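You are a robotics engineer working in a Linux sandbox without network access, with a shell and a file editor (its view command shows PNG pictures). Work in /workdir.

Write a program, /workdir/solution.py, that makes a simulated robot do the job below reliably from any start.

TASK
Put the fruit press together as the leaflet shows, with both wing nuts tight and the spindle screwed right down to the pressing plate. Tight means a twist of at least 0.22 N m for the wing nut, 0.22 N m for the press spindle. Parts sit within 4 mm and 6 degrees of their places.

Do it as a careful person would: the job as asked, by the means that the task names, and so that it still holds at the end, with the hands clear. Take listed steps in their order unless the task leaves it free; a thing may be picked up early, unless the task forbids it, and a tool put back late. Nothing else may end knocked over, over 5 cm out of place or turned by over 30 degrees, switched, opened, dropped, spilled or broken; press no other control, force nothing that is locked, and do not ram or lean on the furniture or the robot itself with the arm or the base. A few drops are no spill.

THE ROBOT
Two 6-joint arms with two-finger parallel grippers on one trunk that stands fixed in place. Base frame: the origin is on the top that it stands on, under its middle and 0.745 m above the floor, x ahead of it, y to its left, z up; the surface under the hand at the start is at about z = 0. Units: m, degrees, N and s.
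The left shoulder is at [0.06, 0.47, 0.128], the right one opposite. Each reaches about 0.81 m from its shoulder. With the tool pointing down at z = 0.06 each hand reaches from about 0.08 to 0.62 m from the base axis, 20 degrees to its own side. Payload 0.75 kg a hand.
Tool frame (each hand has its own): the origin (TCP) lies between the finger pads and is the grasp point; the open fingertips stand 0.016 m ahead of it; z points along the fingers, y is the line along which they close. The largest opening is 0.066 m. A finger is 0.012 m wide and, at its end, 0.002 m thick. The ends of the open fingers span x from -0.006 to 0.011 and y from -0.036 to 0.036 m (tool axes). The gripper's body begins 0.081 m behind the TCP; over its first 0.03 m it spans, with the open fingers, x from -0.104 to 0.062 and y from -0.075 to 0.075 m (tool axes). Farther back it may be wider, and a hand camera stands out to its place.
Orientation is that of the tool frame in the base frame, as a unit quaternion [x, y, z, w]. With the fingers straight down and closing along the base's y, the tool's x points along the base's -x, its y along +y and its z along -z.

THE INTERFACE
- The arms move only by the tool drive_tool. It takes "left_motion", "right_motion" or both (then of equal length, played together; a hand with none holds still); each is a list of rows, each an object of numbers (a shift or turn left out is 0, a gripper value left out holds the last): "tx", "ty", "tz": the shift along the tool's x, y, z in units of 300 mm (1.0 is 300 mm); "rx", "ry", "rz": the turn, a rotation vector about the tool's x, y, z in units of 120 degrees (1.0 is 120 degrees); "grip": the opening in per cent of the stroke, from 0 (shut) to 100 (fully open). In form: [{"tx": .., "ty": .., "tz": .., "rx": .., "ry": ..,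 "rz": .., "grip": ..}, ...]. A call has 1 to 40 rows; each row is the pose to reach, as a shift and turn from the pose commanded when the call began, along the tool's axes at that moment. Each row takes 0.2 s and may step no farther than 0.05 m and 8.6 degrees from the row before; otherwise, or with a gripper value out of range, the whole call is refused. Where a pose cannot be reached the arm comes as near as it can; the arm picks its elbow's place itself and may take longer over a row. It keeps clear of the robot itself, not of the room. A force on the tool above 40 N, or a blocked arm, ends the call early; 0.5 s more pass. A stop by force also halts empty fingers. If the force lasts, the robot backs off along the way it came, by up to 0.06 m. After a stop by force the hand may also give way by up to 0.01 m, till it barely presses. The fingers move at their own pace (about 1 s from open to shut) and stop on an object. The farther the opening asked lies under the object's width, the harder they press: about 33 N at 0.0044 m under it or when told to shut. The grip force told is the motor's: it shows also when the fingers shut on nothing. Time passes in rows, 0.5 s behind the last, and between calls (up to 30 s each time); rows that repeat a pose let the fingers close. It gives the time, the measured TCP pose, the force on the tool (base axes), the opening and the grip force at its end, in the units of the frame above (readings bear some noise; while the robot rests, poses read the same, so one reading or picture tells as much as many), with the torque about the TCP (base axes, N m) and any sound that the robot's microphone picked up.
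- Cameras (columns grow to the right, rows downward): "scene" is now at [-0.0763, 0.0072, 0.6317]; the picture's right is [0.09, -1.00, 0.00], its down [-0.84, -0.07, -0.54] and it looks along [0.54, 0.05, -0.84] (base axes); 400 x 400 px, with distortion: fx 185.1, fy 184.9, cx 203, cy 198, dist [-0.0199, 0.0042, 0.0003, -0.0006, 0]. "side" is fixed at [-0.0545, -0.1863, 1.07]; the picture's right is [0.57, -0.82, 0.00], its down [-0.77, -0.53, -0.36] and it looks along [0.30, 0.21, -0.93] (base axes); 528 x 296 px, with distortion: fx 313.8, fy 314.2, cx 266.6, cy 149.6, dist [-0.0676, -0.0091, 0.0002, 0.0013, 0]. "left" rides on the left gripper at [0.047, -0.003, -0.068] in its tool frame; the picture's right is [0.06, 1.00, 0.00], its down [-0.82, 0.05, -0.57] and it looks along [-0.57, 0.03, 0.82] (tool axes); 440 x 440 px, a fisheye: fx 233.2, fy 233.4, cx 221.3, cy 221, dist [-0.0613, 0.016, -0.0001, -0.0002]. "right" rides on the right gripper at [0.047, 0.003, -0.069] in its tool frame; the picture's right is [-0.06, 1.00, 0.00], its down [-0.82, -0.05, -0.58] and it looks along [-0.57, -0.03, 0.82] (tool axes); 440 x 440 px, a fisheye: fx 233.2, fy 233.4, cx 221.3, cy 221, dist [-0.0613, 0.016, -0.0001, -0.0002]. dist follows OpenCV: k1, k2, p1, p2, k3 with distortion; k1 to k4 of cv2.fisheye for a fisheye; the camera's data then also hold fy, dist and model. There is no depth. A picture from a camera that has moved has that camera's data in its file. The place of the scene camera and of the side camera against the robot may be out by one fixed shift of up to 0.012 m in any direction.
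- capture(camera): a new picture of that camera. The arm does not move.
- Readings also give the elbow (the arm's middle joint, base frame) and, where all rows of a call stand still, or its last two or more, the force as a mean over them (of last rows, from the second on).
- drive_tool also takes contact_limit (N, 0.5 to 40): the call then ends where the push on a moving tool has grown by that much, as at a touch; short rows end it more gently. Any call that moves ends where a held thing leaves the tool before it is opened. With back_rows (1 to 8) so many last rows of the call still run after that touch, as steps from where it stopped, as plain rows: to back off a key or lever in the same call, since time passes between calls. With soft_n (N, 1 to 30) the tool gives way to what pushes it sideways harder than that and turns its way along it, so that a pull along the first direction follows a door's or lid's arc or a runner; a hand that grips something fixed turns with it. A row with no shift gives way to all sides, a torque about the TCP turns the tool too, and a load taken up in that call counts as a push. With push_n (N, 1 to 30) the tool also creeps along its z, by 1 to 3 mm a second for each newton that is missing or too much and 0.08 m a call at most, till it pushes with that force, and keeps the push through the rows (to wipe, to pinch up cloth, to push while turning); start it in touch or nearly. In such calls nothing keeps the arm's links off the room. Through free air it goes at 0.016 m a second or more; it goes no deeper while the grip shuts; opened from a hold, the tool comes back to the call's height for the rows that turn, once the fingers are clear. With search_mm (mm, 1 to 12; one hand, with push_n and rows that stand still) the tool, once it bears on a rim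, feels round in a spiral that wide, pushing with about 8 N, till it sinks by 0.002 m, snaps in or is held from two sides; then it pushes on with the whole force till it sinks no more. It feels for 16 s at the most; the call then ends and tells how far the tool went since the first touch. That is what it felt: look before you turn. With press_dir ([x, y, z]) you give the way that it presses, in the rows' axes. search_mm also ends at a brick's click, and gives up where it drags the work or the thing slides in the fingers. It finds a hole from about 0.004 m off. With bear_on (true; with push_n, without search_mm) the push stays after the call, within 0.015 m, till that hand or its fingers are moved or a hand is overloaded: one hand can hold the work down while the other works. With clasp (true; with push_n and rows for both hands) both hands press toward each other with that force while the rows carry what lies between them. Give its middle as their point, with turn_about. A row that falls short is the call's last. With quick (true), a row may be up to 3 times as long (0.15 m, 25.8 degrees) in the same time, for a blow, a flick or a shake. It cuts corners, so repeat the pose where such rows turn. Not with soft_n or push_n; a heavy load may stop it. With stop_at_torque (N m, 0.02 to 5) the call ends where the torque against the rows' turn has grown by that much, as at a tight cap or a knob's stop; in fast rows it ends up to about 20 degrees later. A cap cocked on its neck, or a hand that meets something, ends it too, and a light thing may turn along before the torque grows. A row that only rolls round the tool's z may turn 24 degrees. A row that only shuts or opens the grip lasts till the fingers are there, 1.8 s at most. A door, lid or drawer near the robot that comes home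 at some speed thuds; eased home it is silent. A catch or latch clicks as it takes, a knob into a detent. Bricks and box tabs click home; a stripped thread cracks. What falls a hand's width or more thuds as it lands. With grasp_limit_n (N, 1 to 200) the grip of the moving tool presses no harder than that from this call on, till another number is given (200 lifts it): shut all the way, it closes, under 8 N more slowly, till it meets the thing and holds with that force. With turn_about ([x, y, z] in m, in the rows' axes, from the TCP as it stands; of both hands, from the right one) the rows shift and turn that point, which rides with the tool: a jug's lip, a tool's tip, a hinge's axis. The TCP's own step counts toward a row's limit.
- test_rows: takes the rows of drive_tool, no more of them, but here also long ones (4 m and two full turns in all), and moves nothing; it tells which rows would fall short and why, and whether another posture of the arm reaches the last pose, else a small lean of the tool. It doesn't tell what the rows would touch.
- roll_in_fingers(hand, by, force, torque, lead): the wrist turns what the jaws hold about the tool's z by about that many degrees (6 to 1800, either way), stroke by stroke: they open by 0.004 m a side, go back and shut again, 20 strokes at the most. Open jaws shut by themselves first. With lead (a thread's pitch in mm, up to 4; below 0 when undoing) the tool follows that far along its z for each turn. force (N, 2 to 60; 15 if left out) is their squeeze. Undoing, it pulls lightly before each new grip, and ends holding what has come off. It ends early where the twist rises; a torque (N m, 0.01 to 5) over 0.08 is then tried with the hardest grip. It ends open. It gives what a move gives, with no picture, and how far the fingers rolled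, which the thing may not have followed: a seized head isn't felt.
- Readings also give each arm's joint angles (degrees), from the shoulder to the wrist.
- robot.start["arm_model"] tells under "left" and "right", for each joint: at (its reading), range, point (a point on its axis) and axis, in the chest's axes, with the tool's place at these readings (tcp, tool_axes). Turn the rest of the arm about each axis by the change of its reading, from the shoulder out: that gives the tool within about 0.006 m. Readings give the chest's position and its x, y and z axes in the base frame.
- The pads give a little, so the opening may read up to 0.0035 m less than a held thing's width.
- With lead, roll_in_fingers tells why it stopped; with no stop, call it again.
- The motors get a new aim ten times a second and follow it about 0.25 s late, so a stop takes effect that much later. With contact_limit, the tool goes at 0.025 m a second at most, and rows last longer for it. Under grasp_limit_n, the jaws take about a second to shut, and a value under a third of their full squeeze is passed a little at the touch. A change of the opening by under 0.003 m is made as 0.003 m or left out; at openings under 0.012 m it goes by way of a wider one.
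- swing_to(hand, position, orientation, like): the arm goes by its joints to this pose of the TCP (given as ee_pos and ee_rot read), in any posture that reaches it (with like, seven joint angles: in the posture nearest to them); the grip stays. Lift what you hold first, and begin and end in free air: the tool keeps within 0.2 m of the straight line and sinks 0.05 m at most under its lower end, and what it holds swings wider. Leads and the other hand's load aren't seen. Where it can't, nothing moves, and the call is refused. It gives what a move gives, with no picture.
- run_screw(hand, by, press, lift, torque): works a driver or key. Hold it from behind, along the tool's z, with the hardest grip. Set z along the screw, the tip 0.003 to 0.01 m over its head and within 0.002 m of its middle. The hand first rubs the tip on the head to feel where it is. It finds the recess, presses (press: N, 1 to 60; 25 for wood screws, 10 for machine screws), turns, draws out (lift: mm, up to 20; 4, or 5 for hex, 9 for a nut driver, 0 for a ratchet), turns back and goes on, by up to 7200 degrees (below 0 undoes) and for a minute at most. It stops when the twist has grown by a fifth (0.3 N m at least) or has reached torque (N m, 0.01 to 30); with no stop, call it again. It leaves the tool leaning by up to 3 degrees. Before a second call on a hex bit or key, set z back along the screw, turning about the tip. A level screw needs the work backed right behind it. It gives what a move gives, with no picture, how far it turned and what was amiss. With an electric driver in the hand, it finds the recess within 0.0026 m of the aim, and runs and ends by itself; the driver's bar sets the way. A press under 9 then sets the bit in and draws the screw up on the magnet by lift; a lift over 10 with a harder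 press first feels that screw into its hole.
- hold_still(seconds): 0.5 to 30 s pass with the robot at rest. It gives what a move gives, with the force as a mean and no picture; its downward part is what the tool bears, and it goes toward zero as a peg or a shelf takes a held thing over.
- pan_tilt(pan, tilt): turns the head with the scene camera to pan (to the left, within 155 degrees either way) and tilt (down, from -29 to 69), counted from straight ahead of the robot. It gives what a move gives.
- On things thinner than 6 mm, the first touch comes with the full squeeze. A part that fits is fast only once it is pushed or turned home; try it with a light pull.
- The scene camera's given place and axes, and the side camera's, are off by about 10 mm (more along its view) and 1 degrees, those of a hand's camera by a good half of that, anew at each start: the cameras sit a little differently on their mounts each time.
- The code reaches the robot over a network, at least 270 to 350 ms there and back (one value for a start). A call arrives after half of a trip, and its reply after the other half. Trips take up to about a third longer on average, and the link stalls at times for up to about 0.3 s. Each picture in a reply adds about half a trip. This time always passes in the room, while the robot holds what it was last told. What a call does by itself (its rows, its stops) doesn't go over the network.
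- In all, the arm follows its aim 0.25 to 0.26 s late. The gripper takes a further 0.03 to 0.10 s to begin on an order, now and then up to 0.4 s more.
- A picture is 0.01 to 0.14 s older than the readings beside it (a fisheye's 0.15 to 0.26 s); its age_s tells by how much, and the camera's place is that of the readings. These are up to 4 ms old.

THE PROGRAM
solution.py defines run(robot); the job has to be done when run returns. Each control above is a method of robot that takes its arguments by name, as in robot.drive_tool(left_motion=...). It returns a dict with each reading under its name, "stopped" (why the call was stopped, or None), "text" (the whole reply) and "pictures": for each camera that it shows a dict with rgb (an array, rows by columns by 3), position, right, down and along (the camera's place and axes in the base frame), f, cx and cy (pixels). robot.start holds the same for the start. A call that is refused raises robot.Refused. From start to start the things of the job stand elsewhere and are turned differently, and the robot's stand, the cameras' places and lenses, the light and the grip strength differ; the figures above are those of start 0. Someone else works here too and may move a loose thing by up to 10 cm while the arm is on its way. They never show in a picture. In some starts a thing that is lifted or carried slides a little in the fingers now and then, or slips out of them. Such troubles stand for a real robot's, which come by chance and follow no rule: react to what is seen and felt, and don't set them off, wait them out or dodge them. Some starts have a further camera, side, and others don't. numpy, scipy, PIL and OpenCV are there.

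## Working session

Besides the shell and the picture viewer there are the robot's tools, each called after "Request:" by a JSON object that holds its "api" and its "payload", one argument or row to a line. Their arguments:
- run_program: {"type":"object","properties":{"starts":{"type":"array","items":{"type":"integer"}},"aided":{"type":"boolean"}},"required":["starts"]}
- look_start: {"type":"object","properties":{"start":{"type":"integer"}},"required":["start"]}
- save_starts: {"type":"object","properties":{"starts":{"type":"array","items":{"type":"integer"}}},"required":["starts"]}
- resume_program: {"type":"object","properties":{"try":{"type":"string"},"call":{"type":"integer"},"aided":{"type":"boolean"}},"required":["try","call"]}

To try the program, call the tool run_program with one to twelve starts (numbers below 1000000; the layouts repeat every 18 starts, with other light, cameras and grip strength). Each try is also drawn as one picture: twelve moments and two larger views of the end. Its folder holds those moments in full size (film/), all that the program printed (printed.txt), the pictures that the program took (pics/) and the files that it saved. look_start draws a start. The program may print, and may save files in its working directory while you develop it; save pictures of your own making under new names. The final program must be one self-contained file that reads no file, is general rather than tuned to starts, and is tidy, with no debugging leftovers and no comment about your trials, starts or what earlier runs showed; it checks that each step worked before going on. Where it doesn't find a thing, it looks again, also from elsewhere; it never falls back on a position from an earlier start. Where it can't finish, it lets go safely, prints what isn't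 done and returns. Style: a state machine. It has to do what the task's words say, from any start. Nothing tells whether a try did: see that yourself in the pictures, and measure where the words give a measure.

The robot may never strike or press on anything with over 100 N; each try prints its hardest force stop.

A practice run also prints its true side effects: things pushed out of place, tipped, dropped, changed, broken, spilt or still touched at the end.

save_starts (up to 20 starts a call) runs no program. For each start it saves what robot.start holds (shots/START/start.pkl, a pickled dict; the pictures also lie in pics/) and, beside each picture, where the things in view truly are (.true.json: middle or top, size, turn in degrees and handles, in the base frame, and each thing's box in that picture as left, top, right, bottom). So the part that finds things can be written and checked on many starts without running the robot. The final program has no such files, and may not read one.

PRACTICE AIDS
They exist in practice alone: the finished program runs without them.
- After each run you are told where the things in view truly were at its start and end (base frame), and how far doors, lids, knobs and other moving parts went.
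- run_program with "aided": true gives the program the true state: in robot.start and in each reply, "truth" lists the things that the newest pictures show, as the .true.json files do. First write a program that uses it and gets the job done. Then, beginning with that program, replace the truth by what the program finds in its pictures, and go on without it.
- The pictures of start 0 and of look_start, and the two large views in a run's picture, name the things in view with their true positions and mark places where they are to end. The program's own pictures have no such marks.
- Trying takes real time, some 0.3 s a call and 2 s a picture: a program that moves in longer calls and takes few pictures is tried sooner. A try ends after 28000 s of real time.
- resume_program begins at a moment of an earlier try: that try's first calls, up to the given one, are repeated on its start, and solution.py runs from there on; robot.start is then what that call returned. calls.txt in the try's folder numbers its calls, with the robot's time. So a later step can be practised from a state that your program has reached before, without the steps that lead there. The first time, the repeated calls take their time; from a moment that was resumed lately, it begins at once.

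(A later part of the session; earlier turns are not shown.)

```bash
cd /workdir; cat src/a_geometry.py src/b_parts.py src/c_vision.py
```

```text
import cv2
import numpy as np
from scipy.spatial.transform import Rotation

# ------------------------------------------------------------------ geometry
# Poses are 4 x 4 matrices; lengths are in metres and angles in degrees.

MM = 0.001
X, Y, Z = np.eye(3)
norm = np.linalg.norm


def unit(v):
    return np.asarray(v, float) / norm(v)


def pose(R=np.eye(3), p=(0, 0, 0)):
    T = np.eye(4)
    T[:3, :3], T[:3, 3] = R, p
    return T


def shift(p):
    return pose(p=p)


def turn(axis, deg=1.0):
    return pose(Rotation.from_rotvec(np.radians(deg) * np.asarray(axis, float)).as_matrix())


def nudge(v):
    """A small motion from millimetres and degrees."""
    return shift(v[:3] * MM) @ turn(v[3:6])


def inv(T):
    return pose(T[:3, :3].T, -T[:3, :3].T @ T[:3, 3])


def apply(T, P):
    return np.asarray(P, float) @ T[:3, :3].T + T[:3, 3]


def rotvec(T):
    return np.degrees(Rotation.from_matrix(T[:3, :3]).as_rotvec())


def gap(A, B):
    """Distance and angle between two poses."""
    return norm(A[:3, 3] - B[:3, 3]), norm(rotvec(inv(A) @ B))


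def blend(A, B, s):
    return pose((A @ turn(rotvec(inv(A) @ B), s))[:3, :3], A[:3, 3] + s * (B[:3, 3] - A[:3, 3]))


def about(p, T):
    """The motion T carried out about the point p."""
    return shift(p) @ T @ shift(-np.asarray(p))


def up(dz):
    return shift([0, 0, dz])


def heading(v):
    return np.degrees(np.arctan2(v[1], v[0]))


def angle(a, b):
    return np.degrees(np.arctan2(norm(np.cross(a, b)), np.dot(a, b)))


def wrap(deg, period=360):
    return (deg + period / 2) % period - period / 2


def placed(x, y, yaw=0.0, z=0.0):
    return shift([x, y, z]) @ turn(Z, yaw)


def level(T):
    """The pose T with its z axis set upright."""
    return placed(T[0, 3], T[1, 3], heading(T[:3, 0]), T[2, 3])


def circle(r, n=12):
    a = np.arange(n) * 2 * np.pi / n
    return r * np.c_[np.cos(a), np.sin(a)]


def rect(a, b):
    return np.array([[a, b], [-a, b], [-a, -b], [a, -b]]) / 2


def loft(rings):
    """A solid from (outline, height) rings that run outward, up and inward again."""
    return np.array([np.c_[outline, np.full(len(outline), z)] for outline, z in rings])


def lathe(profile, n=32):
    return loft([(circle(r, n), z) for r, z in profile])


def prism(outline, z0, z1):
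    outline = np.array(outline, float)
    middle = outline * 0 + outline.mean(0)
    return loft([(middle, z0), (outline, z0), (outline, z1), (middle, z1)])


def rod(r, z0, z1, n=24):
    return prism(circle(r, n), z0, z1)


def bore(r, z0, z1):
    """The two rims of a hole through another solid."""
    return lathe([(r, z0), (r + 1, z0 + 0.5), (r + 1, z1 - 0.5), (r, z1)], 20)


def pick(fields, keep):
    return {name: values[keep] for name, values in fields.items()}


class Shape:
    """A part's outline and faces, from (finish, solid) pairs in millimetres."""

    def __init__(self, solids):
        edges, faces = [], []
        for finish, grid in solids:
            a = grid * MM
            b, d = np.roll(a, -1, 1), np.roll(a, -1, 0)
            c = np.roll(b, -1, 0)
            n = np.cross(c - a, d - b)
            n /= norm(n, axis=-1, keepdims=True) + 1e-15
            for p, q, m in ((a, b, np.roll(n, 1, 0)), (d, a, np.roll(n, 1, 1))):
                edges.append([v.reshape(-1, 3) for v in (p, q, n, m)] + [np.full(n.size // 3, finish)])
            faces += [np.stack(corners, -2).reshape(-1, 3, 3) for corners in ((a, b, c), (a, c, d))]
        A, B, N1, N2, finish = map(np.concatenate, zip(*edges))
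        convex = np.sum(np.cross(N1, N2) * (B - A), 1) > 1e-9
        self.all = dict(A=A, B=B, N1=N1, N2=N2, finish=finish, index=np.arange(len(A)))
        self.lines = pick(self.all, convex)
        faces = np.concatenate(faces)
        normals = np.cross(faces[:, 1] - faces[:, 0], faces[:, 2] - faces[:, 0])
        real = norm(normals, axis=1) > 1e-12
        self.faces, self.normals = faces[real], normals[real]

    def depth(self, eye, P):
        """The share of the way from the eye to each point at which a face is first met."""
        faces = self.faces - eye
        height = np.sum(self.normals * faces[:, 0], 1)
        front = height < 0
        faces, height, normals, rays = faces[front], height[front], self.normals[front], P - eye
        hit = np.ones((len(rays), len(faces)), bool)
        for k in range(3):
            hit &= rays @ np.cross(faces[:, k], faces[:, (k + 1) % 3]).T <= 0
        i, j = np.nonzero(hit)
        share = np.full(len(rays), np.inf)
        np.minimum.at(share, i, height[j] / np.minimum(np.sum(rays[i] * normals[j], 1), -1e-20))
        return share

    def edges(self, eye, spacing):
        """Points on the edges that the eye sees, about `spacing` radians apart."""
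        E = dict(self.lines)
        E['front1'], E['front2'] = (np.sum((eye - E['A']) * E[n], 1) > 0 for n in ('N1', 'N2'))
        E['rim'] = E['front1'] != E['front2']
        E = pick(E, E['rim'] | (E['front1'] & (np.sum(E['N1'] * E['N2'], 1) < 0.6)))
        sight = eye - E['A']
        steps = norm(np.cross(E['B'] - E['A'], sight), axis=1) / np.sum(sight ** 2, 1) / spacing
        total = np.r_[0, np.cumsum(steps)]
        marks = np.arange(0.5, total[-1])
        k = np.searchsorted(total, marks) - 1
        E = pick(E, k)
        E['t'] = ((marks - total[k]) / steps[k])[:, None]
        E['P'] = E['A'] + E['t'] * (E['B'] - E['A'])
        E['D'] = (E['B'] - E['A']) / norm(E['B'] - E['A'], axis=1, keepdims=True)
        E['out'] = E['N1'] + E['N2']
        E = pick(E, self.depth(eye, E['P'] + 0.1 * MM * E['out']) > 0.998)
        E['free'] = E['rim'] & np.isinf(self.depth(eye, E['P'] + 0.5 * MM * E['out']))
        return E

# --------------------------------------------------------------------- parts
# Sizes in millimetres. Each part's origin is under its middle as it stands in the finished press.

SOCKET_RING, SOCKET_FLOOR, SOCKET_TOP = 60.5, 26.5, 43.0
POST, POST_TOP, STUD_TOP = 105.0, 150.0, 171.5
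STAVE_LENGTH, HOOP_HEIGHT, PLATE_HEIGHT, BEAM_HEIGHT, BLOCK_HEIGHT = 95.0, 14.0, 112.5, 12.0, 34.5


def base_solids():
    outer, inner = rect(17.9, 30.7), rect(10.7, 24.1)
    socket = loft([(outer, 21), (outer, SOCKET_TOP), (inner, SOCKET_TOP), (inner, 21)]) + [SOCKET_RING, 0, 0]
    solids = [('dish', lathe([(0, 13), (84.5, 13), (90, 40.2), (85.7, 40.2), (81, 22), (0, 22)], 60)),
              ('dish', apply(turn(Y, -90), rod(6.9, 84, 110, 12)) + [0, 0, 18.5])]
    solids += [('dish', apply(turn(Z, 30 * k), socket)) for k in range(12)]
    for y in (POST, -POST):
        solids += [('steel', rod(7.4, 21, POST_TOP, 16) + [0, y, 0]), ('steel', rod(4.1, POST_TOP - 1, STUD_TOP, 16) + [0, y, 0]),
                   ('dish', prism(rect(27.8, 35), 13, 22.5) + [0, y - 4 * np.sign(y), 0])]
    return solids


def nut_solids():
    wing = apply(turn(X, 90), prism([(8.5, 2.6), (18.9, 8.2), (20.9, 21.4), (13.1, 22.2), (7.6, 12.3)], -1.4, 1.4))
    return [('brass', rod(9, 0, 12.1, 20)), ('hole', bore(4.3, 0, 12.1)), ('brass', wing), ('brass', apply(turn(Z, 180), wing))]


def spindle_solids():
    handle = lathe([(0, -31.5), (5.9, -31.5), (7.4, -30), (7.4, 30), (5.9, 31.5), (0, 31.5)], 16)
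    return [('steel', lathe([(0, 0), (3.9, 0), (5.4, 2), (5.4, 67), (0, 67)], 16)), ('steel', rod(10.9, 66, 85, 20)),
            ('red', apply(turn(Y, 90), handle) + [0, 0, 76])]


def rack_solids():
    outer, inner = rect(36.2, 22), rect(28.8, 14)
    collar = loft([(outer, 11), (outer, 28), (inner, 28), (inner, 11)])
    return [('wood', prism(rect(249.5, 59.5), 0, 12))] + [('wood', collar + [x, 0, 0]) for x in range(-100, 101, 40)]


SHAPES = {
    'base': Shape(base_solids()),
    'rack': Shape(rack_solids()),
    'stave': Shape([('pale', prism(rect(23.6, 10.6), 0, STAVE_LENGTH))]),
    'hoop': Shape([('steel', lathe([(69.5, 1), (71.3, 1), (71.3, 14), (55.2, 14), (55.2, 13.5), (69.5, 13.5)], 60))]),
    'plate': Shape([('wood', rod(50.8, 0, 13.5, 40)), ('steel', lathe([(0, 13), (24, 13), (24, 15), (11, 23), (0, 23)], 24)),
                    ('steel', rod(11, 20, 112)), ('steel', rod(14.1, 111.5, PLATE_HEIGHT))]),
    'beam': Shape([('green', prism(rect(237, 29.4), 0, BEAM_HEIGHT))] +
                  [('hole', bore(r, 0, BEAM_HEIGHT) + [x, 0, 0]) for x, r in ((0, 6.4), (POST, 4.5), (-POST, 4.5))]),
    'nut': Shape(nut_solids()),
    'spindle': Shape(spindle_solids()),
    'block': Shape([('wood', prism(rect(59.3, 59.3), 0, BLOCK_HEIGHT)), ('hole', bore(7, 5, BLOCK_HEIGHT))]),
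}


def row(xs, *ys):
    return [(x, y) for x in xs for y in ys]


# How things look on the table: (colour, weight, height, points); a negative weight marks where the colour ends.
PROBES = {
    'base': [('green', 3, 40, circle(80, 24)), ('green', 1, 22, circle(25, 6)), ('green', -2, 38, circle(102, 10)[[0, 1, 2, 3, 4, 6, 7, 8, 9]]),
             ('green', 0.7, 20, [(-102, 0)] + row((-11, 11), -108, 108))],
    'rack': [('brown', 2, 12, row(range(-115, 116, 23), -23, 23)), ('brown', -2, 4, row(range(-115, 116, 46), -42, 42) + row((-136, 136), -20, 0, 20)),
             ('pale', 1, 100, row(range(-100, 101, 40), 0))],
    'hoop': [('grey', 2, 14, circle(63, 16)), ('grey', -1, 14, circle(44, 10)), ('grey', -1, 14, circle(83, 16))],
    'plate': [('grey', 1, 18, circle(16, 6)), ('brown', 2, 13, circle(39, 12)), ('brown', -1, 6, circle(64, 12)), ('grey', 0.5, 112, circle(6, 3))],
    'beam': [('green', 2, 12, row(range(-112, 113, 16), 0)), ('green', -1.5, 8, row(range(-105, 106, 30), -26, 26)), ('green', -0.5, 8, row((-130, 130), 0))],
    'block': [('brown', 2, 34, row((-22, 0, 22), -22, 22) + row((-22, 22), 0)), ('brown', -2, 17, circle(54, 12))],
    'pot': [('clay', 1, 25, circle(18, 6)), ('clay', 1, 70, circle(28, 8)), ('clay', -0.7, 20, circle(70, 12))],
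    'leaflet': [('grey', 2, 0, row((15, 40), *range(-185, 186, 37))), ('grey', -2, 0, row((-15,), *range(-200, 201, 40))),
                ('grey', -1, 0, row((15,), -235, 235))],
    'nut': [('brass', 2, 10, circle(5, 4)), ('brass', -1, 10, circle(32, 8))],
    'spindle': [('red', 2, 11, row((-25, -17, 17, 25), 38)), ('red', -1, 11, row((-44, 0, 44), 38) + row((-22, 22), 20, 56)),
                ('grey', 1, 9, row((0,), -30, -15, 0, 15, 38))],
}

# -------------------------------------------------------------------- vision

# Colour directions that are higher on a finish than on the table, which is scaled to (1, 1, 1).
CUES = {'green': (-1, 1, 0), 'dish': (-1, 1, 0), 'brass': (0.5, 0.5, -1), 'red': (1, -1, 0)}
# Corners of the finger on the +y side at zero opening: near tip, far tip, ridge, pad root, near root.
FINGER = np.array([(9.2, 0.1, 16.4), (-0.7, -0.1, 15.2), (20.5, 28, -43), (-26.2, 6.9, -55), (19.3, 6.1, -40)]) * MM


def finger(side, opening):
    return (FINGER + [0, opening / 2, 0]) * [1, side, 1]


def sample(image, uv):
    uv = np.asarray(uv, np.float32)
    flat = uv.reshape(-1, 2)
    padded = np.resize(flat, (len(flat) // 1024 + 1, 1024, 2))
    values = cv2.remap(image, padded, None, cv2.INTER_LINEAR)
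    return values.reshape((-1,) + image.shape[2:])[:len(flat)].reshape(uv.shape[:-1] + image.shape[2:])


def ramp(value, low, high):
    return np.clip((value - low) / (high - low), 0, 1)


class View:
    """A picture with its camera's pose, its colours taken relative to the table's."""

    def __init__(self, picture, T=None):
        axes = np.c_[picture['right'], picture['down'], picture['along']]
        self.T = pose(Rotation.from_matrix(axes).as_matrix(), picture['position']) if T is None else T
        self.focal = np.array([picture['f'], picture.get('fy', picture['f'])])
        self.centre = np.array([picture['cx'], picture['cy']], float)
        self.k = np.array(picture.get('dist', np.zeros(5)), float)
        self.fisheye = picture.get('model') == 'fisheye'
        self.rgb = cv2.GaussianBlur(picture['rgb'].astype(np.float32), (0, 0), 0.6)
        v, u = np.indices(self.rgb.shape[:2])
        self.valid = np.float32(np.hypot(u - self.centre[0], v - self.centre[1]) < (230 if self.fisheye else 1e4))
        self.valid[[0, -1]] = self.valid[:, [0, -1]] = 0
        self.balance()

    def balance(self):
        grid = np.stack(np.meshgrid(np.arange(0.05, 0.56, 0.006), np.arange(-0.5, 0.5, 0.006), [0]), -1).reshape(-1, 3)
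        uv = self.see(grid)
        weight = sample(self.valid, uv) / np.sum((grid - self.T[:3, 3]) ** 2, 1)
        logs = np.log(sample(self.rgb, uv) + 3)
        tone = np.c_[logs[:, 0] - logs[:, 1], logs[:, 1] - logs[:, 2], logs[:, 1]]
        weight *= (tone[:, 0] > 0.05) & (tone[:, 1] > 0.14) & (tone[:, 2] > 3.4)
        order = np.argsort(tone, 0)
        middle = np.argmax(np.cumsum(weight[order], 0) >= weight.sum() / 2, 0)
        a, b, light = tone[order[middle, range(3)], range(3)] if weight.any() else (0.23, 0.32, 4.6)
        self.img = np.float32((self.rgb + 3) / np.exp([light + a, light, light - b]))
        logs = np.log(cv2.GaussianBlur(self.img, (0, 0), 0.6) + 0.02)
        self.red, self.yellow, self.light = logs[..., 0] - logs[..., 1], logs[..., 1] - logs[..., 2], logs[..., 1]

    def hide_fingers(self, mount, opening):
        t = np.linspace(0, 1, 12)[:, None]
        for side in (1, -1):
            near, far, ridge, root, _ = apply(inv(mount), finger(side, opening))
            top, inner = self.project(near + 0.85 * t * (ridge - near)), self.project(far + t * (root - far))
            outer = self.centre[0] + 400 * side
            outline = np.int32(np.r_[top[::-1], inner, [[inner[-1, 0], 500], [outer, 500], [outer, top[-1, 1] - 25]]])
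            cv2.fillPoly(self.valid, [outline], 0)
            cv2.polylines(self.valid, [outline], True, 0, 3)
        self.balance()

    def hide(self, P):
        """Leave out the part of the picture that these points span."""
        cv2.fillConvexPoly(self.valid, cv2.convexHull(np.int32(np.round(self.see(P)))), 0)

    def project(self, P):
        """Pixels of points in the camera's frame."""
        k = self.k
        if self.fisheye:
            r = np.hypot(P[..., 0], P[..., 1]) + 1e-12
            t = np.minimum(np.arctan2(r, P[..., 2]), 1.5)
            t = t * (1 + t ** 2 * (k[0] + t ** 2 * (k[1] + t ** 2 * (k[2] + t ** 2 * k[3]))))
            return P[..., :2] * (t / r)[..., None] * self.focal + self.centre
        x, y = (np.clip(P[..., i] / np.maximum(P[..., 2], 1e-6), -1.6, 1.6) for i in (0, 1))
        r2 = x * x + y * y
        g = 1 + r2 * (k[0] + r2 * (k[1] + r2 * k[4])) + 2 * k[2] * y + 2 * k[3] * x
        return np.stack([x * g + k[3] * r2, y * g + k[2] * r2], -1) * self.focal + self.centre

    def see(self, P):
        return self.project(apply(inv(self.T), P))

    def across(self, T, E):
        """Pixels and outward pixel normals of the edge points E at the pose T in the camera's frame."""
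        uv = self.project(apply(T, E['P']))
        along, out = (self.project(apply(T, E['P'] + 1e-5 * E[name])) - uv for name in ('D', 'out'))
        normal = along[:, ::-1] * [1, -1] / (norm(along, axis=1, keepdims=True) + 1e-12)
        return uv, normal * np.where(np.sum(normal * out, 1) < 0, -1, 1)[:, None]

    def steps(self, uv, normal, cue, reach):
        """Offsets and strengths of the colour steps along each normal, and which points are in view."""
        s = np.arange(-reach - 1.25, reach + 1.3, 0.5)
        line = uv[:, None] + s[:, None] * normal[:, None]
        side = (normal[:, ::-1] * [1, -1])[:, None]
        colour = sum(sample(self.img, line + k * side) for k in (-1, 0, 1)) / 3
        valid = sample(self.valid, line) > 0.99
        valid = valid[:, :-3] & valid[:, 3:]
        drop = (colour[:, :-3] - colour[:, 3:])
        step = np.where(cue.any(1)[:, None], np.einsum('nsc,nc->ns', drop, cue), norm(drop, axis=2) / 1.73)
        a, b, c = step[:, :-2], step[:, 1:-1], step[:, 2:]
        peak = (b > a) & (b >= c) & (b > 0) & valid[:, :-2] & valid[:, 2:]
        offset = s[1:-4] + 0.75 + np.clip(0.25 * (a - c) / np.minimum(a - 2 * b + c, -1e-6), -0.5, 0.5)
        contrast = (b / ((colour[:, 1:-4] + colour[:, 4:-1]).mean(2) / 2 + 0.22)) ** 2
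        strength = np.where(peak, contrast / (contrast + 0.07 ** 2), 0)
        best = np.argsort(-strength, 1)[:, :5]
        return np.take_along_axis(offset, best, 1), np.take_along_axis(strength, best, 1), valid[:, valid.shape[1] // 2]


def outline(shape, view, T, others=(), spacing=0.014):
    """The edge points of a shape at T in the camera's frame, each with its colour cue and weight."""
    E = shape.edges(inv(T)[:3, 3], spacing)
    for other, U in others:
        U = inv(U) @ view.T
        E = pick(E, other.depth(U[:3, 3], apply(U @ T, E['P'])) > 0.995)
    E['cue'], E['w'] = np.zeros((len(E['P']), 3)), np.where(E['rim'], 1.0, 0.5)
    for finish, cue in CUES.items():
        E['cue'][(E['finish'] == finish) & E['free']] = cue
    inside = (E['finish'] == 'dish') & ~E['free']
    top1, top2 = E['N1'][:, 2] > 0.9, E['N2'][:, 2] > 0.9
    E['cue'][inside], E['w'][inside] = Y, 0.5 * (top1 | top2)[inside]
    E['out'][inside] = np.where(top1[:, None], E['N2'], E['N1'])[inside]
    E['w'][E['finish'] == 'none'] = 0
    return pick(E, E['w'] > 0)


def nearest_step(offset, strength, expected, width, floor):
    w = strength * np.exp(-0.5 * ((offset - expected[:, None]) / width) ** 2)
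    total = w.sum(1)
    return (w * offset).sum(1) / (total + 1e-12), total / (total + floor)


def adjust(terms, sigma, reaches, x=None):
    """Find the parameters x (zero mean, spread sigma) that lay model edges on the pictures' edges.

    A term is (view, pose in the camera's frame as a function of x, edges as a function of that pose).
    Returns x and, for each term, the share of its edges that is met and their number."""
    x = np.zeros(len(sigma)) if x is None else np.array(x, float)
    prior = np.diag(np.asarray(sigma, float) ** -2)
    for reach in reaches:
        rows, start = [], x
        for k, (view, where, edges) in enumerate(terms):
            T = where(x)
            E = edges(T)
            uv, normal = view.across(T, E)
            moved = [where(x + 1e-3 * e) for e in np.eye(len(x))]
            J = np.stack([np.sum((view.project(apply(U, E['P'])) - uv) * normal, 1) / 1e-3 for U in moved], 1)
            rows.append((J, *view.steps(uv, normal, E['cue'], reach), E['w'], np.full(len(uv), k)))
        J, offset, strength, seen, weight, term = map(np.concatenate, zip(*rows))
        for width in (0.4 * reach,) * 4 + (0.28 * reach,) * 4:
            expected = J @ (x - start)
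            found, trust = nearest_step(offset, strength, expected, width, 0.08)
            Jw = J.T * trust * weight / (1 + 0.4 * reach) ** 2
            x = x + np.linalg.solve(Jw @ J + prior, Jw @ (found - expected) - prior @ x)
    met = nearest_step(offset, strength, J @ (x - start), 0.8, 0.3)[1]
    count = np.bincount(term, weight * seen, len(terms))
    return x, np.bincount(term, weight * met * seen, len(terms)) / np.maximum(count, 1), count


def fit(view, shape, T, sigma, reaches=(6, 3, 2), others=(), pivot=None):
    """Refine a shape's pose; sigma is its spread in mm and degrees, in the frame `pivot`."""
    pivot = shift(T[:3, 3]) if pivot is None else pivot
    moved = lambda x: pivot @ nudge(x) @ inv(pivot) @ T
    term = view, lambda x: inv(view.T) @ moved(x), lambda U: outline(shape, view, U, others)
    x, score, count = adjust([term], sigma, reaches)
    return moved(x), score[0] * min(count[0] / 25, 1)


def fit_mount(picture, mount, opening):
    """The hand camera's pose in the tool's frame, from the open fingers' edges."""
    rows = []
    for side in (1, -1):
        corner = finger(side, opening)
        for a, b, span, n, out, cue, w in ((0, 2, (0.03, 0.85), 40, (1, 0.3, 0.5), -1, 1), (0, 1, (0.15, 0.85), 10, (0, -1, 1), -1, 1.5),
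                                           (1, 3, (0.03, 0.9), 50, (-0.3, -1, 0), -1, 1), (0, 4, (0.1, 0.9), 30, (1, -1, 0), 0, 0.5)):
            line = corner[b] - corner[a]
            rows += [(corner[a] + t * line, unit(line), np.multiply(out, [1, side, 1]), [cue / 3] * 3, w) for t in np.linspace(*span, n)]
    E = dict(zip(('P', 'D', 'out', 'cue', 'w'), map(np.array, zip(*rows))))
    term = View(picture), lambda x: inv(mount @ nudge(x)), lambda T: E
    x, score, _ = adjust([term], [5, 5, 5, 0.5, 0.5, 0.5], (36, 22, 12, 6, 3, 2))
    return mount @ nudge(x), score[0]


def colour_map(view, colour):
    """How well each pixel matches a colour, from 0 to 1."""
    red, yellow, light = view.red, view.yellow, view.light
    if colour == 'green':
        return ramp(-red, 0.15, 0.3) * ramp(yellow - red, -0.05, 0.05)
    if colour == 'brown':
        return ramp(red, 0.02, 0.08) * ramp(-light, 0.1, 0.3) * ramp(-red, -0.32, -0.22)
    if colour == 'pale':
        return ramp(light, -0.1, 0.2) * ramp(yellow, -0.06, 0.0)
    if colour == 'grey':
        return ramp(-red - yellow, 0.05, 0.18) * ramp(red, -0.35, -0.25) * ramp(light, -0.6, -0.3)
    if colour == 'brass':
        return ramp(yellow, 0.08, 0.3) * ramp(red, -0.05, 0.03) * ramp(light, -1.1, -0.7)
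    if colour == 'clay':
        return ramp(red, 0.12, 0.22)
    return ramp(red, 0.15, 0.45)


def search(view, kind, centre, span, step, yaws=(0,), count=1, apart=0.03, keep=None):
    """The best places for a kind of thing around a centre: a list of (score, pose on the table)."""
    pad = int(max(norm(probe[3], axis=1).max() for probe in PROBES[kind]) * MM / step) + 2
    xs, ys = (c + step * np.arange(-int(s / step) - pad, int(s / step) + pad + 1) for c, s in zip(centre, span))
    grid = np.stack(np.meshgrid(xs, ys, [0.0], indexing='ij'), -1)[:, :, 0]
    layers = [(sample((2 * colour_map(view, colour) - 1) * view.valid, view.see(grid + z * MM * Z)), weight / len(points), np.array(points) * MM)
              for colour, weight, z, points in PROBES[kind]]
    grid = grid[pad:-pad, pad:-pad]
    scores = np.zeros((len(yaws),) + grid.shape[:2], np.float32)
    for score, yaw in zip(scores, yaws):
        for layer, weight, points in layers:
            for i, j in np.int32(np.round(points @ turn(Z, yaw)[:2, :2].T / step)) + pad:
                score += weight * layer[i:i + grid.shape[0], j:j + grid.shape[1]]
    best, found = scores.max(0) / sum(abs(probe[1]) for probe in PROBES[kind]), []
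    if keep is not None:
        best[~keep(grid)] = -1
    for _ in range(count):
        i, j = np.unravel_index(best.argmax(), best.shape)
        found.append((float(best[i, j]), placed(*grid[i, j, :2], yaws[scores[:, i, j].argmax()])))
        best[norm(grid - grid[i, j], axis=2) < apart] = -1
    return found
```

```bash
cd /workdir; cat src/d_kin.py src/e_arm.py src/f_world.py
```

```text
# ---------------------------------------------------------------------- arms

UPPER_ARM, UPPER_ARM_SET, FOREARM, HAND = 0.30587, 11.23, 0.300, 0.1997
TOOL_AXES = np.array([[0, 0, 1.0], [0, 1, 0], [-1, 0, 0]])
LIMITS = np.array([[-172, -101, 14, -172, -102, -172], [172, 67, 175, 172, 123, 172]], float)
MOUNTS = {'left': shift([0.0467, -0.0029, -0.0671]) @ turn([-28.06, -26.44, 83.61]),
          'right': shift([0.0470, 0.0028, -0.0690]) @ turn([-26.89, -28.52, 90.23])}


class Setback(Exception):
    """A step did not work out and has to be tried anew."""


def spin(axis, deg):
    c, s = np.cos(np.radians(deg)), np.sin(np.radians(deg))
    i, j = (axis + 1) % 3, (axis + 2) % 3
    R = np.zeros(np.shape(deg) + (3, 3))
    R[..., axis, axis], R[..., i, i], R[..., j, j], R[..., j, i], R[..., i, j] = 1, c, c, s, -s
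    return R


class Chain:
    """The kinematics of one arm; the left one mirrors the right."""

    def __init__(self, hand):
        self.sign = -1 if hand == 'left' else 1
        self.shoulder = np.array([0.06, -0.47 * self.sign, 0.128])

    def links(self, q):
        """Elbow, wrist and tool pose for one or many rows of joint angles."""
        q = np.moveaxis(np.asarray(q, float), -1, 0)
        R = spin(2, self.sign * q[0])
        elbow = self.shoulder + UPPER_ARM * (R @ spin(1, q[1] + UPPER_ARM_SET))[..., 2]
        R = R @ spin(1, q[1] + q[2] - 90)
        wrist = elbow + FOREARM * R[..., 0]
        R = R @ spin(0, self.sign * q[3]) @ spin(1, q[4]) @ spin(0, self.sign * q[5])
        T = np.zeros(q.shape[1:] + (4, 4))
        T[..., :3, :3], T[..., :3, 3], T[..., 3, 3] = R @ TOOL_AXES, wrist + HAND * R[..., 0], 1
        return elbow, wrist, T

    def tool(self, q):
        return self.links(q)[2]

    def joints(self, T, near=None):
        """Joint angles for a tool pose, nearest to the posture `near`; None beyond the arm's length."""
        wrist = T[:3, 3] - HAND * T[:3, 2] - self.shoulder
        d = norm(wrist)
        if not 0.05 < d < UPPER_ARM + FOREARM:
            return None
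        bend = np.degrees(np.arccos((d * d - UPPER_ARM ** 2 - FOREARM ** 2) / (2 * UPPER_ARM * FOREARM)))
        lean = angle(wrist, Z) - np.degrees(np.arccos((UPPER_ARM ** 2 + d * d - FOREARM ** 2) / (2 * UPPER_ARM * d)))
        W = (spin(2, heading(wrist)) @ spin(1, lean + bend - 90)).T @ T[:3, :3] @ TOOL_AXES.T
        roll, pitch, twist = heading([-W[2, 0], W[1, 0]]), angle(W[:, 0], X), heading([W[0, 2], W[0, 1]])
        if abs(wrap(roll - (0 if near is None else self.sign * near[3]))) > 90:
            roll, pitch, twist = wrap(roll + 180), -pitch, wrap(twist + 180)
        return np.array([heading(wrist), lean - UPPER_ARM_SET, bend + UPPER_ARM_SET, roll, pitch, twist]) * [self.sign, 1, 1, self.sign, 1, self.sign]

    def jacobian(self, q, point=(0, 0, 0)):
        """Metres of a tool point and degrees of turn, in base axes, for each degree of each joint."""
        T = self.tool(q)
        moved = self.tool(q + 1e-3 * np.eye(6))
        return np.array([np.r_[apply(U, point) - apply(T, point), rotvec(U @ inv(T))] for U in moved]).T / 1e-3


def read_pose(reply, hand):
    return pose(Rotation.from_quat(reply[hand + '_ee_rot']).as_matrix(), reply[hand + '_ee_pos'])


def read_joints(reply, hand, chain):
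    """The motors' angles, made finer by the pose that is read beside them."""
    q = np.delete(np.array(reply[hand + '_joint angles'], float), 2)
    T = read_pose(reply, hand)
    miss = np.r_[T[:3, 3] - chain.tool(q)[:3, 3], rotvec(T @ inv(chain.tool(q)))]
    weight = np.array([1 / 6e-5] * 3 + [1 / 0.04] * 3)
    J = chain.jacobian(q) * weight[:, None]
    return q + np.linalg.solve(J.T @ J + np.eye(6) / 0.03 ** 2, J.T @ (miss * weight))


PLAY = np.array([0.34, 0.5, 0.37, 0.1, 0.08, 0.27])       # half the dead band that friction gives each joint
STIFFNESS = np.array([0.75, 4.6, 4.0, 0.18, 0.65, 0.18])  # N m for each degree that a joint is held back
OPEN = 0.066


class Arm:
    """One arm in true joint angles: the motors' readings plus calibrated offsets."""

    def __init__(self, robot, hand):
        self.robot, self.hand, self.chain = robot, hand, Chain(hand)
        self.offset, self.mount, self.finger_view = np.zeros(6), MOUNTS[hand], MOUNTS[hand]
        self.bias, self.way = np.zeros(6), np.zeros(6)
        self.held = self.grasp = None
        self.note(robot.start)
        self.note(robot.swing_to(hand=hand, position=list(self.reply[hand + '_ee_pos']), orientation=list(self.reply[hand + '_ee_rot']),
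                                 like=list(self.reply[hand + '_joint angles'])))
        self.command = read_pose(robot.start, hand)
        self.ordered = self.chain.joints(self.command, self.read)

    def note(self, reply):
        self.reply, self.read = reply, read_joints(reply, self.hand, self.chain)
        self.opening = reply[self.hand + '_opening']

    @property
    def q(self):
        return self.read + self.offset

    @property
    def T(self):
        return self.chain.tool(self.q)

    def solve(self, T):
        """Joint angles for a tool pose, or None where the arm has no easy posture for it."""
        q = self.chain.joints(T)
        easy = q is not None and np.all(q > LIMITS[0]) and np.all(q < LIMITS[1]) and q[4] > 12
        return q if easy else None

    def send(self, angles, grip=None, **options):
        """Order rows of motor angles. Returns why the robot stopped, or None."""
        poses = self.chain.tool(angles)
        while len(poses):
            count = 1
            while count < min(40, len(poses)) and gap(self.command, poses[count])[1] < 172:
                count += 1
            rows = []
            for T in poses[:count]:
                step = inv(self.command) @ T
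                rows.append(dict(zip(('tx', 'ty', 'tz', 'rx', 'ry', 'rz'), map(float, np.r_[step[:3, 3] / 0.3, rotvec(step) / 120]))))
                if grip is not None:
                    rows[-1]['grip'] = float(np.clip(100 * grip / OPEN, 0, 100))
            self.note(self.robot.drive_tool(**{self.hand + '_motion': rows}, **options))
            if self.reply['stopped']:
                log('STOP', self.reply['text'][:400])  # dev
                self.command, self.ordered, self.way = read_pose(self.reply, self.hand), self.read, np.zeros(6)
                return self.reply['stopped']
            self.command, poses = poses[count - 1], poses[count:]
        self.ordered = angles[-1]
        return None

    def spaced(self, angles):
        """The rows with more put between wherever one would step too far."""
        rows, last = [], self.ordered
        for q in angles:
            distance, turned = gap(self.chain.tool(last), self.chain.tool(q))
            count = int(max(distance / 0.046, turned / 8.2)) + 1
            rows += [last + (q - last) * (k + 1) / count for k in range(count)]
            last = q
        return np.array(rows)

    def follow(self, path, grip=None, free=True, **options):
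        """Go through rows of true joint angles, leading each joint by its dead band."""
        before, last, way, rows = self.read, self.q, np.zeros(6), []
        for q in path:
            moved = abs(q - last) > 0.012
            way, last = np.where(moved, np.sign(q - last), way), np.where(moved, q, last)
            rows.append(q - self.offset + self.bias + way * PLAY)
        stopped = self.send(self.spaced(rows), grip, **options)
        if free and not stopped:
            lead = self.ordered - self.read
            slid = (way != 0) & (abs(self.read - before) > 0.04)
            gain = 0.85 if abs(self.read - before).max() > 4 else 0.45
            self.bias += gain * (np.where(slid, lead - way * PLAY, np.clip(self.bias, lead - PLAY, lead + PLAY)) - self.bias)
            REC.append((self.hand, before, np.array(rows), self.read, way, self.reply[self.hand + '_wrist_force'], self.reply[self.hand + '_ft_torque'], self.held and self.held.kind))  # dev
        return stopped

    def through(self, goals, step=0.035, **options):
        """Move in joint space through the goals, easing out at the last."""
        points = np.array([self.q] + list(goals))
        dense = np.concatenate([np.linspace(a, b, 12, endpoint=False) for a, b in zip(points, points[1:])] + [points[-1:]])
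        poses = self.chain.tool(dense)
        effort = [max(d / step, a / 7.4) for d, a in map(gap, poses, poses[1:])]
        clock = np.r_[0, np.cumsum(np.maximum(effort, abs(np.diff(dense, axis=0)).max(1) / 12) + 1e-9)]
        marks = np.r_[np.arange(clock[-1] - 0.6, 0, -1)[::-1], max(clock[-1] - 0.15, 0.85 * clock[-1]), clock[-1]]
        return self.follow(np.array([np.interp(marks, clock, joint) for joint in dense.T]).T, **options)

    def straight(self, T, start=None, spacing=0.01):
        start = self.T if start is None else start
        distance, turned = gap(start, T)
        count = int(max(distance / spacing, turned / 4)) + 1
        path = [self.chain.joints(blend(start, T, (k + 1) / count)) for k in range(count)]
        if any(q is None for q in path) or abs(np.diff([self.chain.joints(start)] + path, axis=0)).max() > 90:
            raise Setback('out of reach')
        return path

    def line(self, T, step=0.015, **options):
        return self.through(self.straight(T), step, **options)

    def miss(self, T, point=(0, 0, 0)):
        return apply(T, point) - apply(self.T, point)

    def settle(self, T, point=(0, 0, 0), within=0.8 * MM, tries=3):
        """Work the tool to a nearby pose until a point of it is there."""
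        for _ in range(tries):
            log('   settle', self.miss(T, point) / MM)  # dev
            if norm(self.miss(T, point) * [1, 1, 0.4]) < within and gap(self.T, T)[1] < 0.7:
                break
            self.line(T, 0.01)

    def press(self, T, shake=0.0):
        """Aim at a pose that something may be in the way of, circling round it by `shake` at the end."""
        path = self.straight(T, spacing=0.003)
        if shake:
            path += [self.chain.joints(shift([x, y, 0]) @ T) for x, y in np.r_[circle(shake / 2, 6), circle(shake, 8), [[0, 0]]]]
        if any(q is None for q in path) or self.follow(path, free=False):
            raise Setback('blocked')

    def grip(self, opening, **options):
        self.send(np.array([self.ordered]), opening, **options)

    def push(self):
        """The force and torque that the tool exerts, from how far the joints are held back beyond their friction."""
        lead = self.ordered - self.read - self.bias
        torque = STIFFNESS * (lead - np.clip(lead, -PLAY, PLAY))
        return np.linalg.solve(self.chain.jacobian(self.q).T * [57.3, 57.3, 57.3, 1, 1, 1], torque)

    def look(self):
        picture = self.robot.capture(camera=self.hand)['pictures'][self.hand]
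        view = View(picture, self.T @ self.mount)
        view.hide_fingers(self.finger_view, self.opening)
        view.dev = keep_shot(self, picture)  # dev
        return view


# --------------------------------------------------------------------- world

# Room that things take: (middle, half sizes, corner radius round z), in millimetres.
BULK = {
    'base': [((0, 0, 21), (0, 0, 22), 90), ((-100, 0, 14), (10, 7, 14), 0), ((0, 0, 12), (14, 119, 12), 0)] +
            [((0, y, top / 2), (0, 0, top / 2), r) for y in (POST, -POST) for top, r in ((POST_TOP, 7.5), (STUD_TOP, 4))],
    'rack': [((0, 0, 6), (125, 30, 6), 0), ((0, 0, 14), (118, 11, 14), 0)],
    'stave': [((0, 0, 47.5), (12, 5.5, 47.5), 0)],
    'hoop': [((x, y, 7), (0, 0, 7), 9) for x, y in circle(63, 28)],
    'plate': [((0, 0, 7), (0, 0, 7), 51), ((0, 0, 56), (0, 0, 56.5), 14)],
    'beam': [((0, 0, 6), (119, 15, 6), 0)],
    'nut': [((0, 0, 6), (0, 0, 6), 9), ((0, 0, 13), (21, 2, 10), 0)],
    'spindle': [((0, 0, 33), (0, 0, 33), 6), ((0, 0, 76), (32, 7.5, 7.5), 0), ((0, 0, 76), (0, 0, 10), 11)],
    'block': [((0, 0, 17), (30, 30, 18), 0)],
    'pot': [((0, 0, 55), (0, 0, 55), 58)],
    'leaflet': [((30, 0, 140), (30, 230, 140), 0)],
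    'mast': [((0, 0, 300), (0, 0, 300), 25), ((0, 0, 20), (0, 0, 20), 50)],
}


def gripper_balls(opening):
    """Centres and radii of balls that cover the gripper, in the tool's frame."""
    finger_balls = [(x, y + opening / MM / 2, z, r) for x, y, z, r in (
        (1, 1.5, 14.5, 2), (7.5, 1.5, 14.5, 2), (0, 3, 6, 3.5), (8, 3.5, 6, 3.5), (-2, 5, -4, 5), (8, 6, -4, 5), (-4, 7, -16, 7), (8, 10, -16, 7),
        (-8, 9, -30, 8), (10, 15, -30, 8), (-13, 12, -46, 11), (10, 20, -44, 11), (-12, 20, -66, 16), (8, 24, -64, 16))]
    body = [(-3, y, -102, 23) for y in (-54, -27, 0, 27, 54)] + [(-82, 0, -106, 27), (-50, 0, -120, 25), (48, 0, -76, 14), (44, 0, -100, 18),
                                                                   (0, 0, -135, 38), (0, 0, -170, 38), (0, 0, -200, 42)]
    return np.array(finger_balls + [(x, -y, z, r) for x, y, z, r in finger_balls] + body) * MM


class Thing:
    def __init__(self, kind, T):
        self.kind, self.T, self.fitted = kind, T, False

    @property
    def shape(self):
        return SHAPES.get(self.kind)

    def distance(self, P):
        """How far each point is from the thing."""
        local, best = apply(inv(self.T), P) / MM, np.inf
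        for middle, half, radius in BULK[self.kind]:
            d = abs(local - middle) - half
            side = np.hypot(np.maximum(d[..., 0], 0), np.maximum(d[..., 1], 0)) + np.minimum(d[..., :2].max(-1), 0) - radius
            best = np.minimum(best, np.hypot(np.maximum(side, 0), np.maximum(d[..., 2], 0)) + np.minimum(np.maximum(side, d[..., 2]), 0))
        return best * MM

    def hulls(self):
        """The corners of each piece of the thing's bulk."""
        for middle, half, radius in BULK[self.kind]:
            around = (rect(2 * half[0], 2 * half[1])[:, None] + circle(radius)).reshape(-1, 2)
            yield apply(self.T, (loft([(around, -half[2]), (around, half[2])]).reshape(-1, 3) + middle) * MM)

    def skin(self):
        """Points on the thing's edges, in its own frame."""
        lines = self.shape.lines
        P = np.concatenate([lines['A'] + t * (lines['B'] - lines['A']) for t in np.linspace(0, 1, 13)])
        return P[np.unique(np.round(P / 0.012), axis=0, return_index=True)[1]]


class World:
    """The things on the table, and ways round them."""

    def __init__(self):
        self.things = [Thing('mast', np.eye(4))]

    def add(self, kind, T):
        self.things.append(Thing(kind, T))
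        return self.things[-1]

    def all(self, kind):
        return [thing for thing in self.things if thing.kind == kind]

    def clearance(self, arm, path, opening=None, skip=(), load=None, table=1):
        """The least distance from the arm (and what it carries) to anything, for each row of joint angles.

        The distance to the table counts `table` times."""
        elbow, wrist, T = arm.chain.links(np.array(path))
        balls = gripper_balls(arm.opening if opening is None else opening)
        if load is not None:
            balls = np.r_[balls, np.c_[load, np.zeros(len(load))]]
        P = np.einsum('nij,kj->nki', T[:, :3, :3], balls[:, :3]) + T[:, None, :3, 3]
        share = np.linspace(0.1, 0.9, 9)[:, None]
        P = np.concatenate([P, wrist[:, None] + share * (elbow - wrist)[:, None]], 1)
        radius = np.r_[balls[:, 3], [0.038] * len(share)]
        least = table * (P[..., 2] - radius) + radius
        low, high = P.min((0, 1)) - 0.3, P.max((0, 1)) + 0.3
        for thing in self.things:
            if thing not in skip and thing is not arm.held and np.all((thing.T[:2, 3] > low[:2]) & (thing.T[:2, 3] < high[:2])):
                least = np.minimum(least, thing.distance(P))
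        return (least - radius).min(1)

    def route(self, arm, goal, opening=None, margin=0.025):
        """Joint-space waypoints to the goal that keep clear of things."""
        start, rng = arm.q, np.random.default_rng(0)
        load = None if arm.held is None else apply(inv(arm.grasp), arm.held.skin())
        options = [[]]
        for lift in (5, 10, 16, 24, 34):
            raised = lambda share: start + share * (goal - start) - [0, lift, 0, 0, 0, 0]
            options += [[raised(0.5)], [raised(0.1)], [raised(0.9)], [raised(0.25), raised(0.75)], [raised(0), raised(1)]]
        for _ in range(60):
            options.append([start + share * (goal - start) + rng.normal([0, -18, 0, 0, 0, 0], [4, 10, 10, 5, 8, 10]) for share in (0, 1)])
        best = None
        for vias in options:
            points = np.array([start] + [np.clip(via, np.maximum(LIMITS[0], [-180] * 4 + [10, -180]), LIMITS[1]) for via in vias] + [goal])
            path = np.concatenate([np.linspace(a, b, int(abs((b - a) * [1, 1, 1, 0.5, 0.5, 0.3]).max() / 2) + 2) for a, b in zip(points, points[1:])])
            room = self.clearance(arm, path, opening, load=load)
            way = np.r_[0, np.cumsum(norm(np.diff(arm.chain.tool(path)[:, :3, 3], axis=0), axis=1))]
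            wanted = np.minimum(margin, np.minimum(room[0] + 0.25 * way, room[-1] + 0.25 * (way[-1] - way)) - 2 * MM)
            short = (wanted - room).max()
            if best is None or short < best[0]:
                best = short, points[1:], room.min()
            if short <= 0:
                break
        best[0] > 0 and log('   route', len(best[1]), 'short %.1f room %.1f' % (best[0] / MM, best[2] / MM))  # dev
        if best[0] > 0.6 * margin:
            raise Setback('no clear way')
        return best[1]
```

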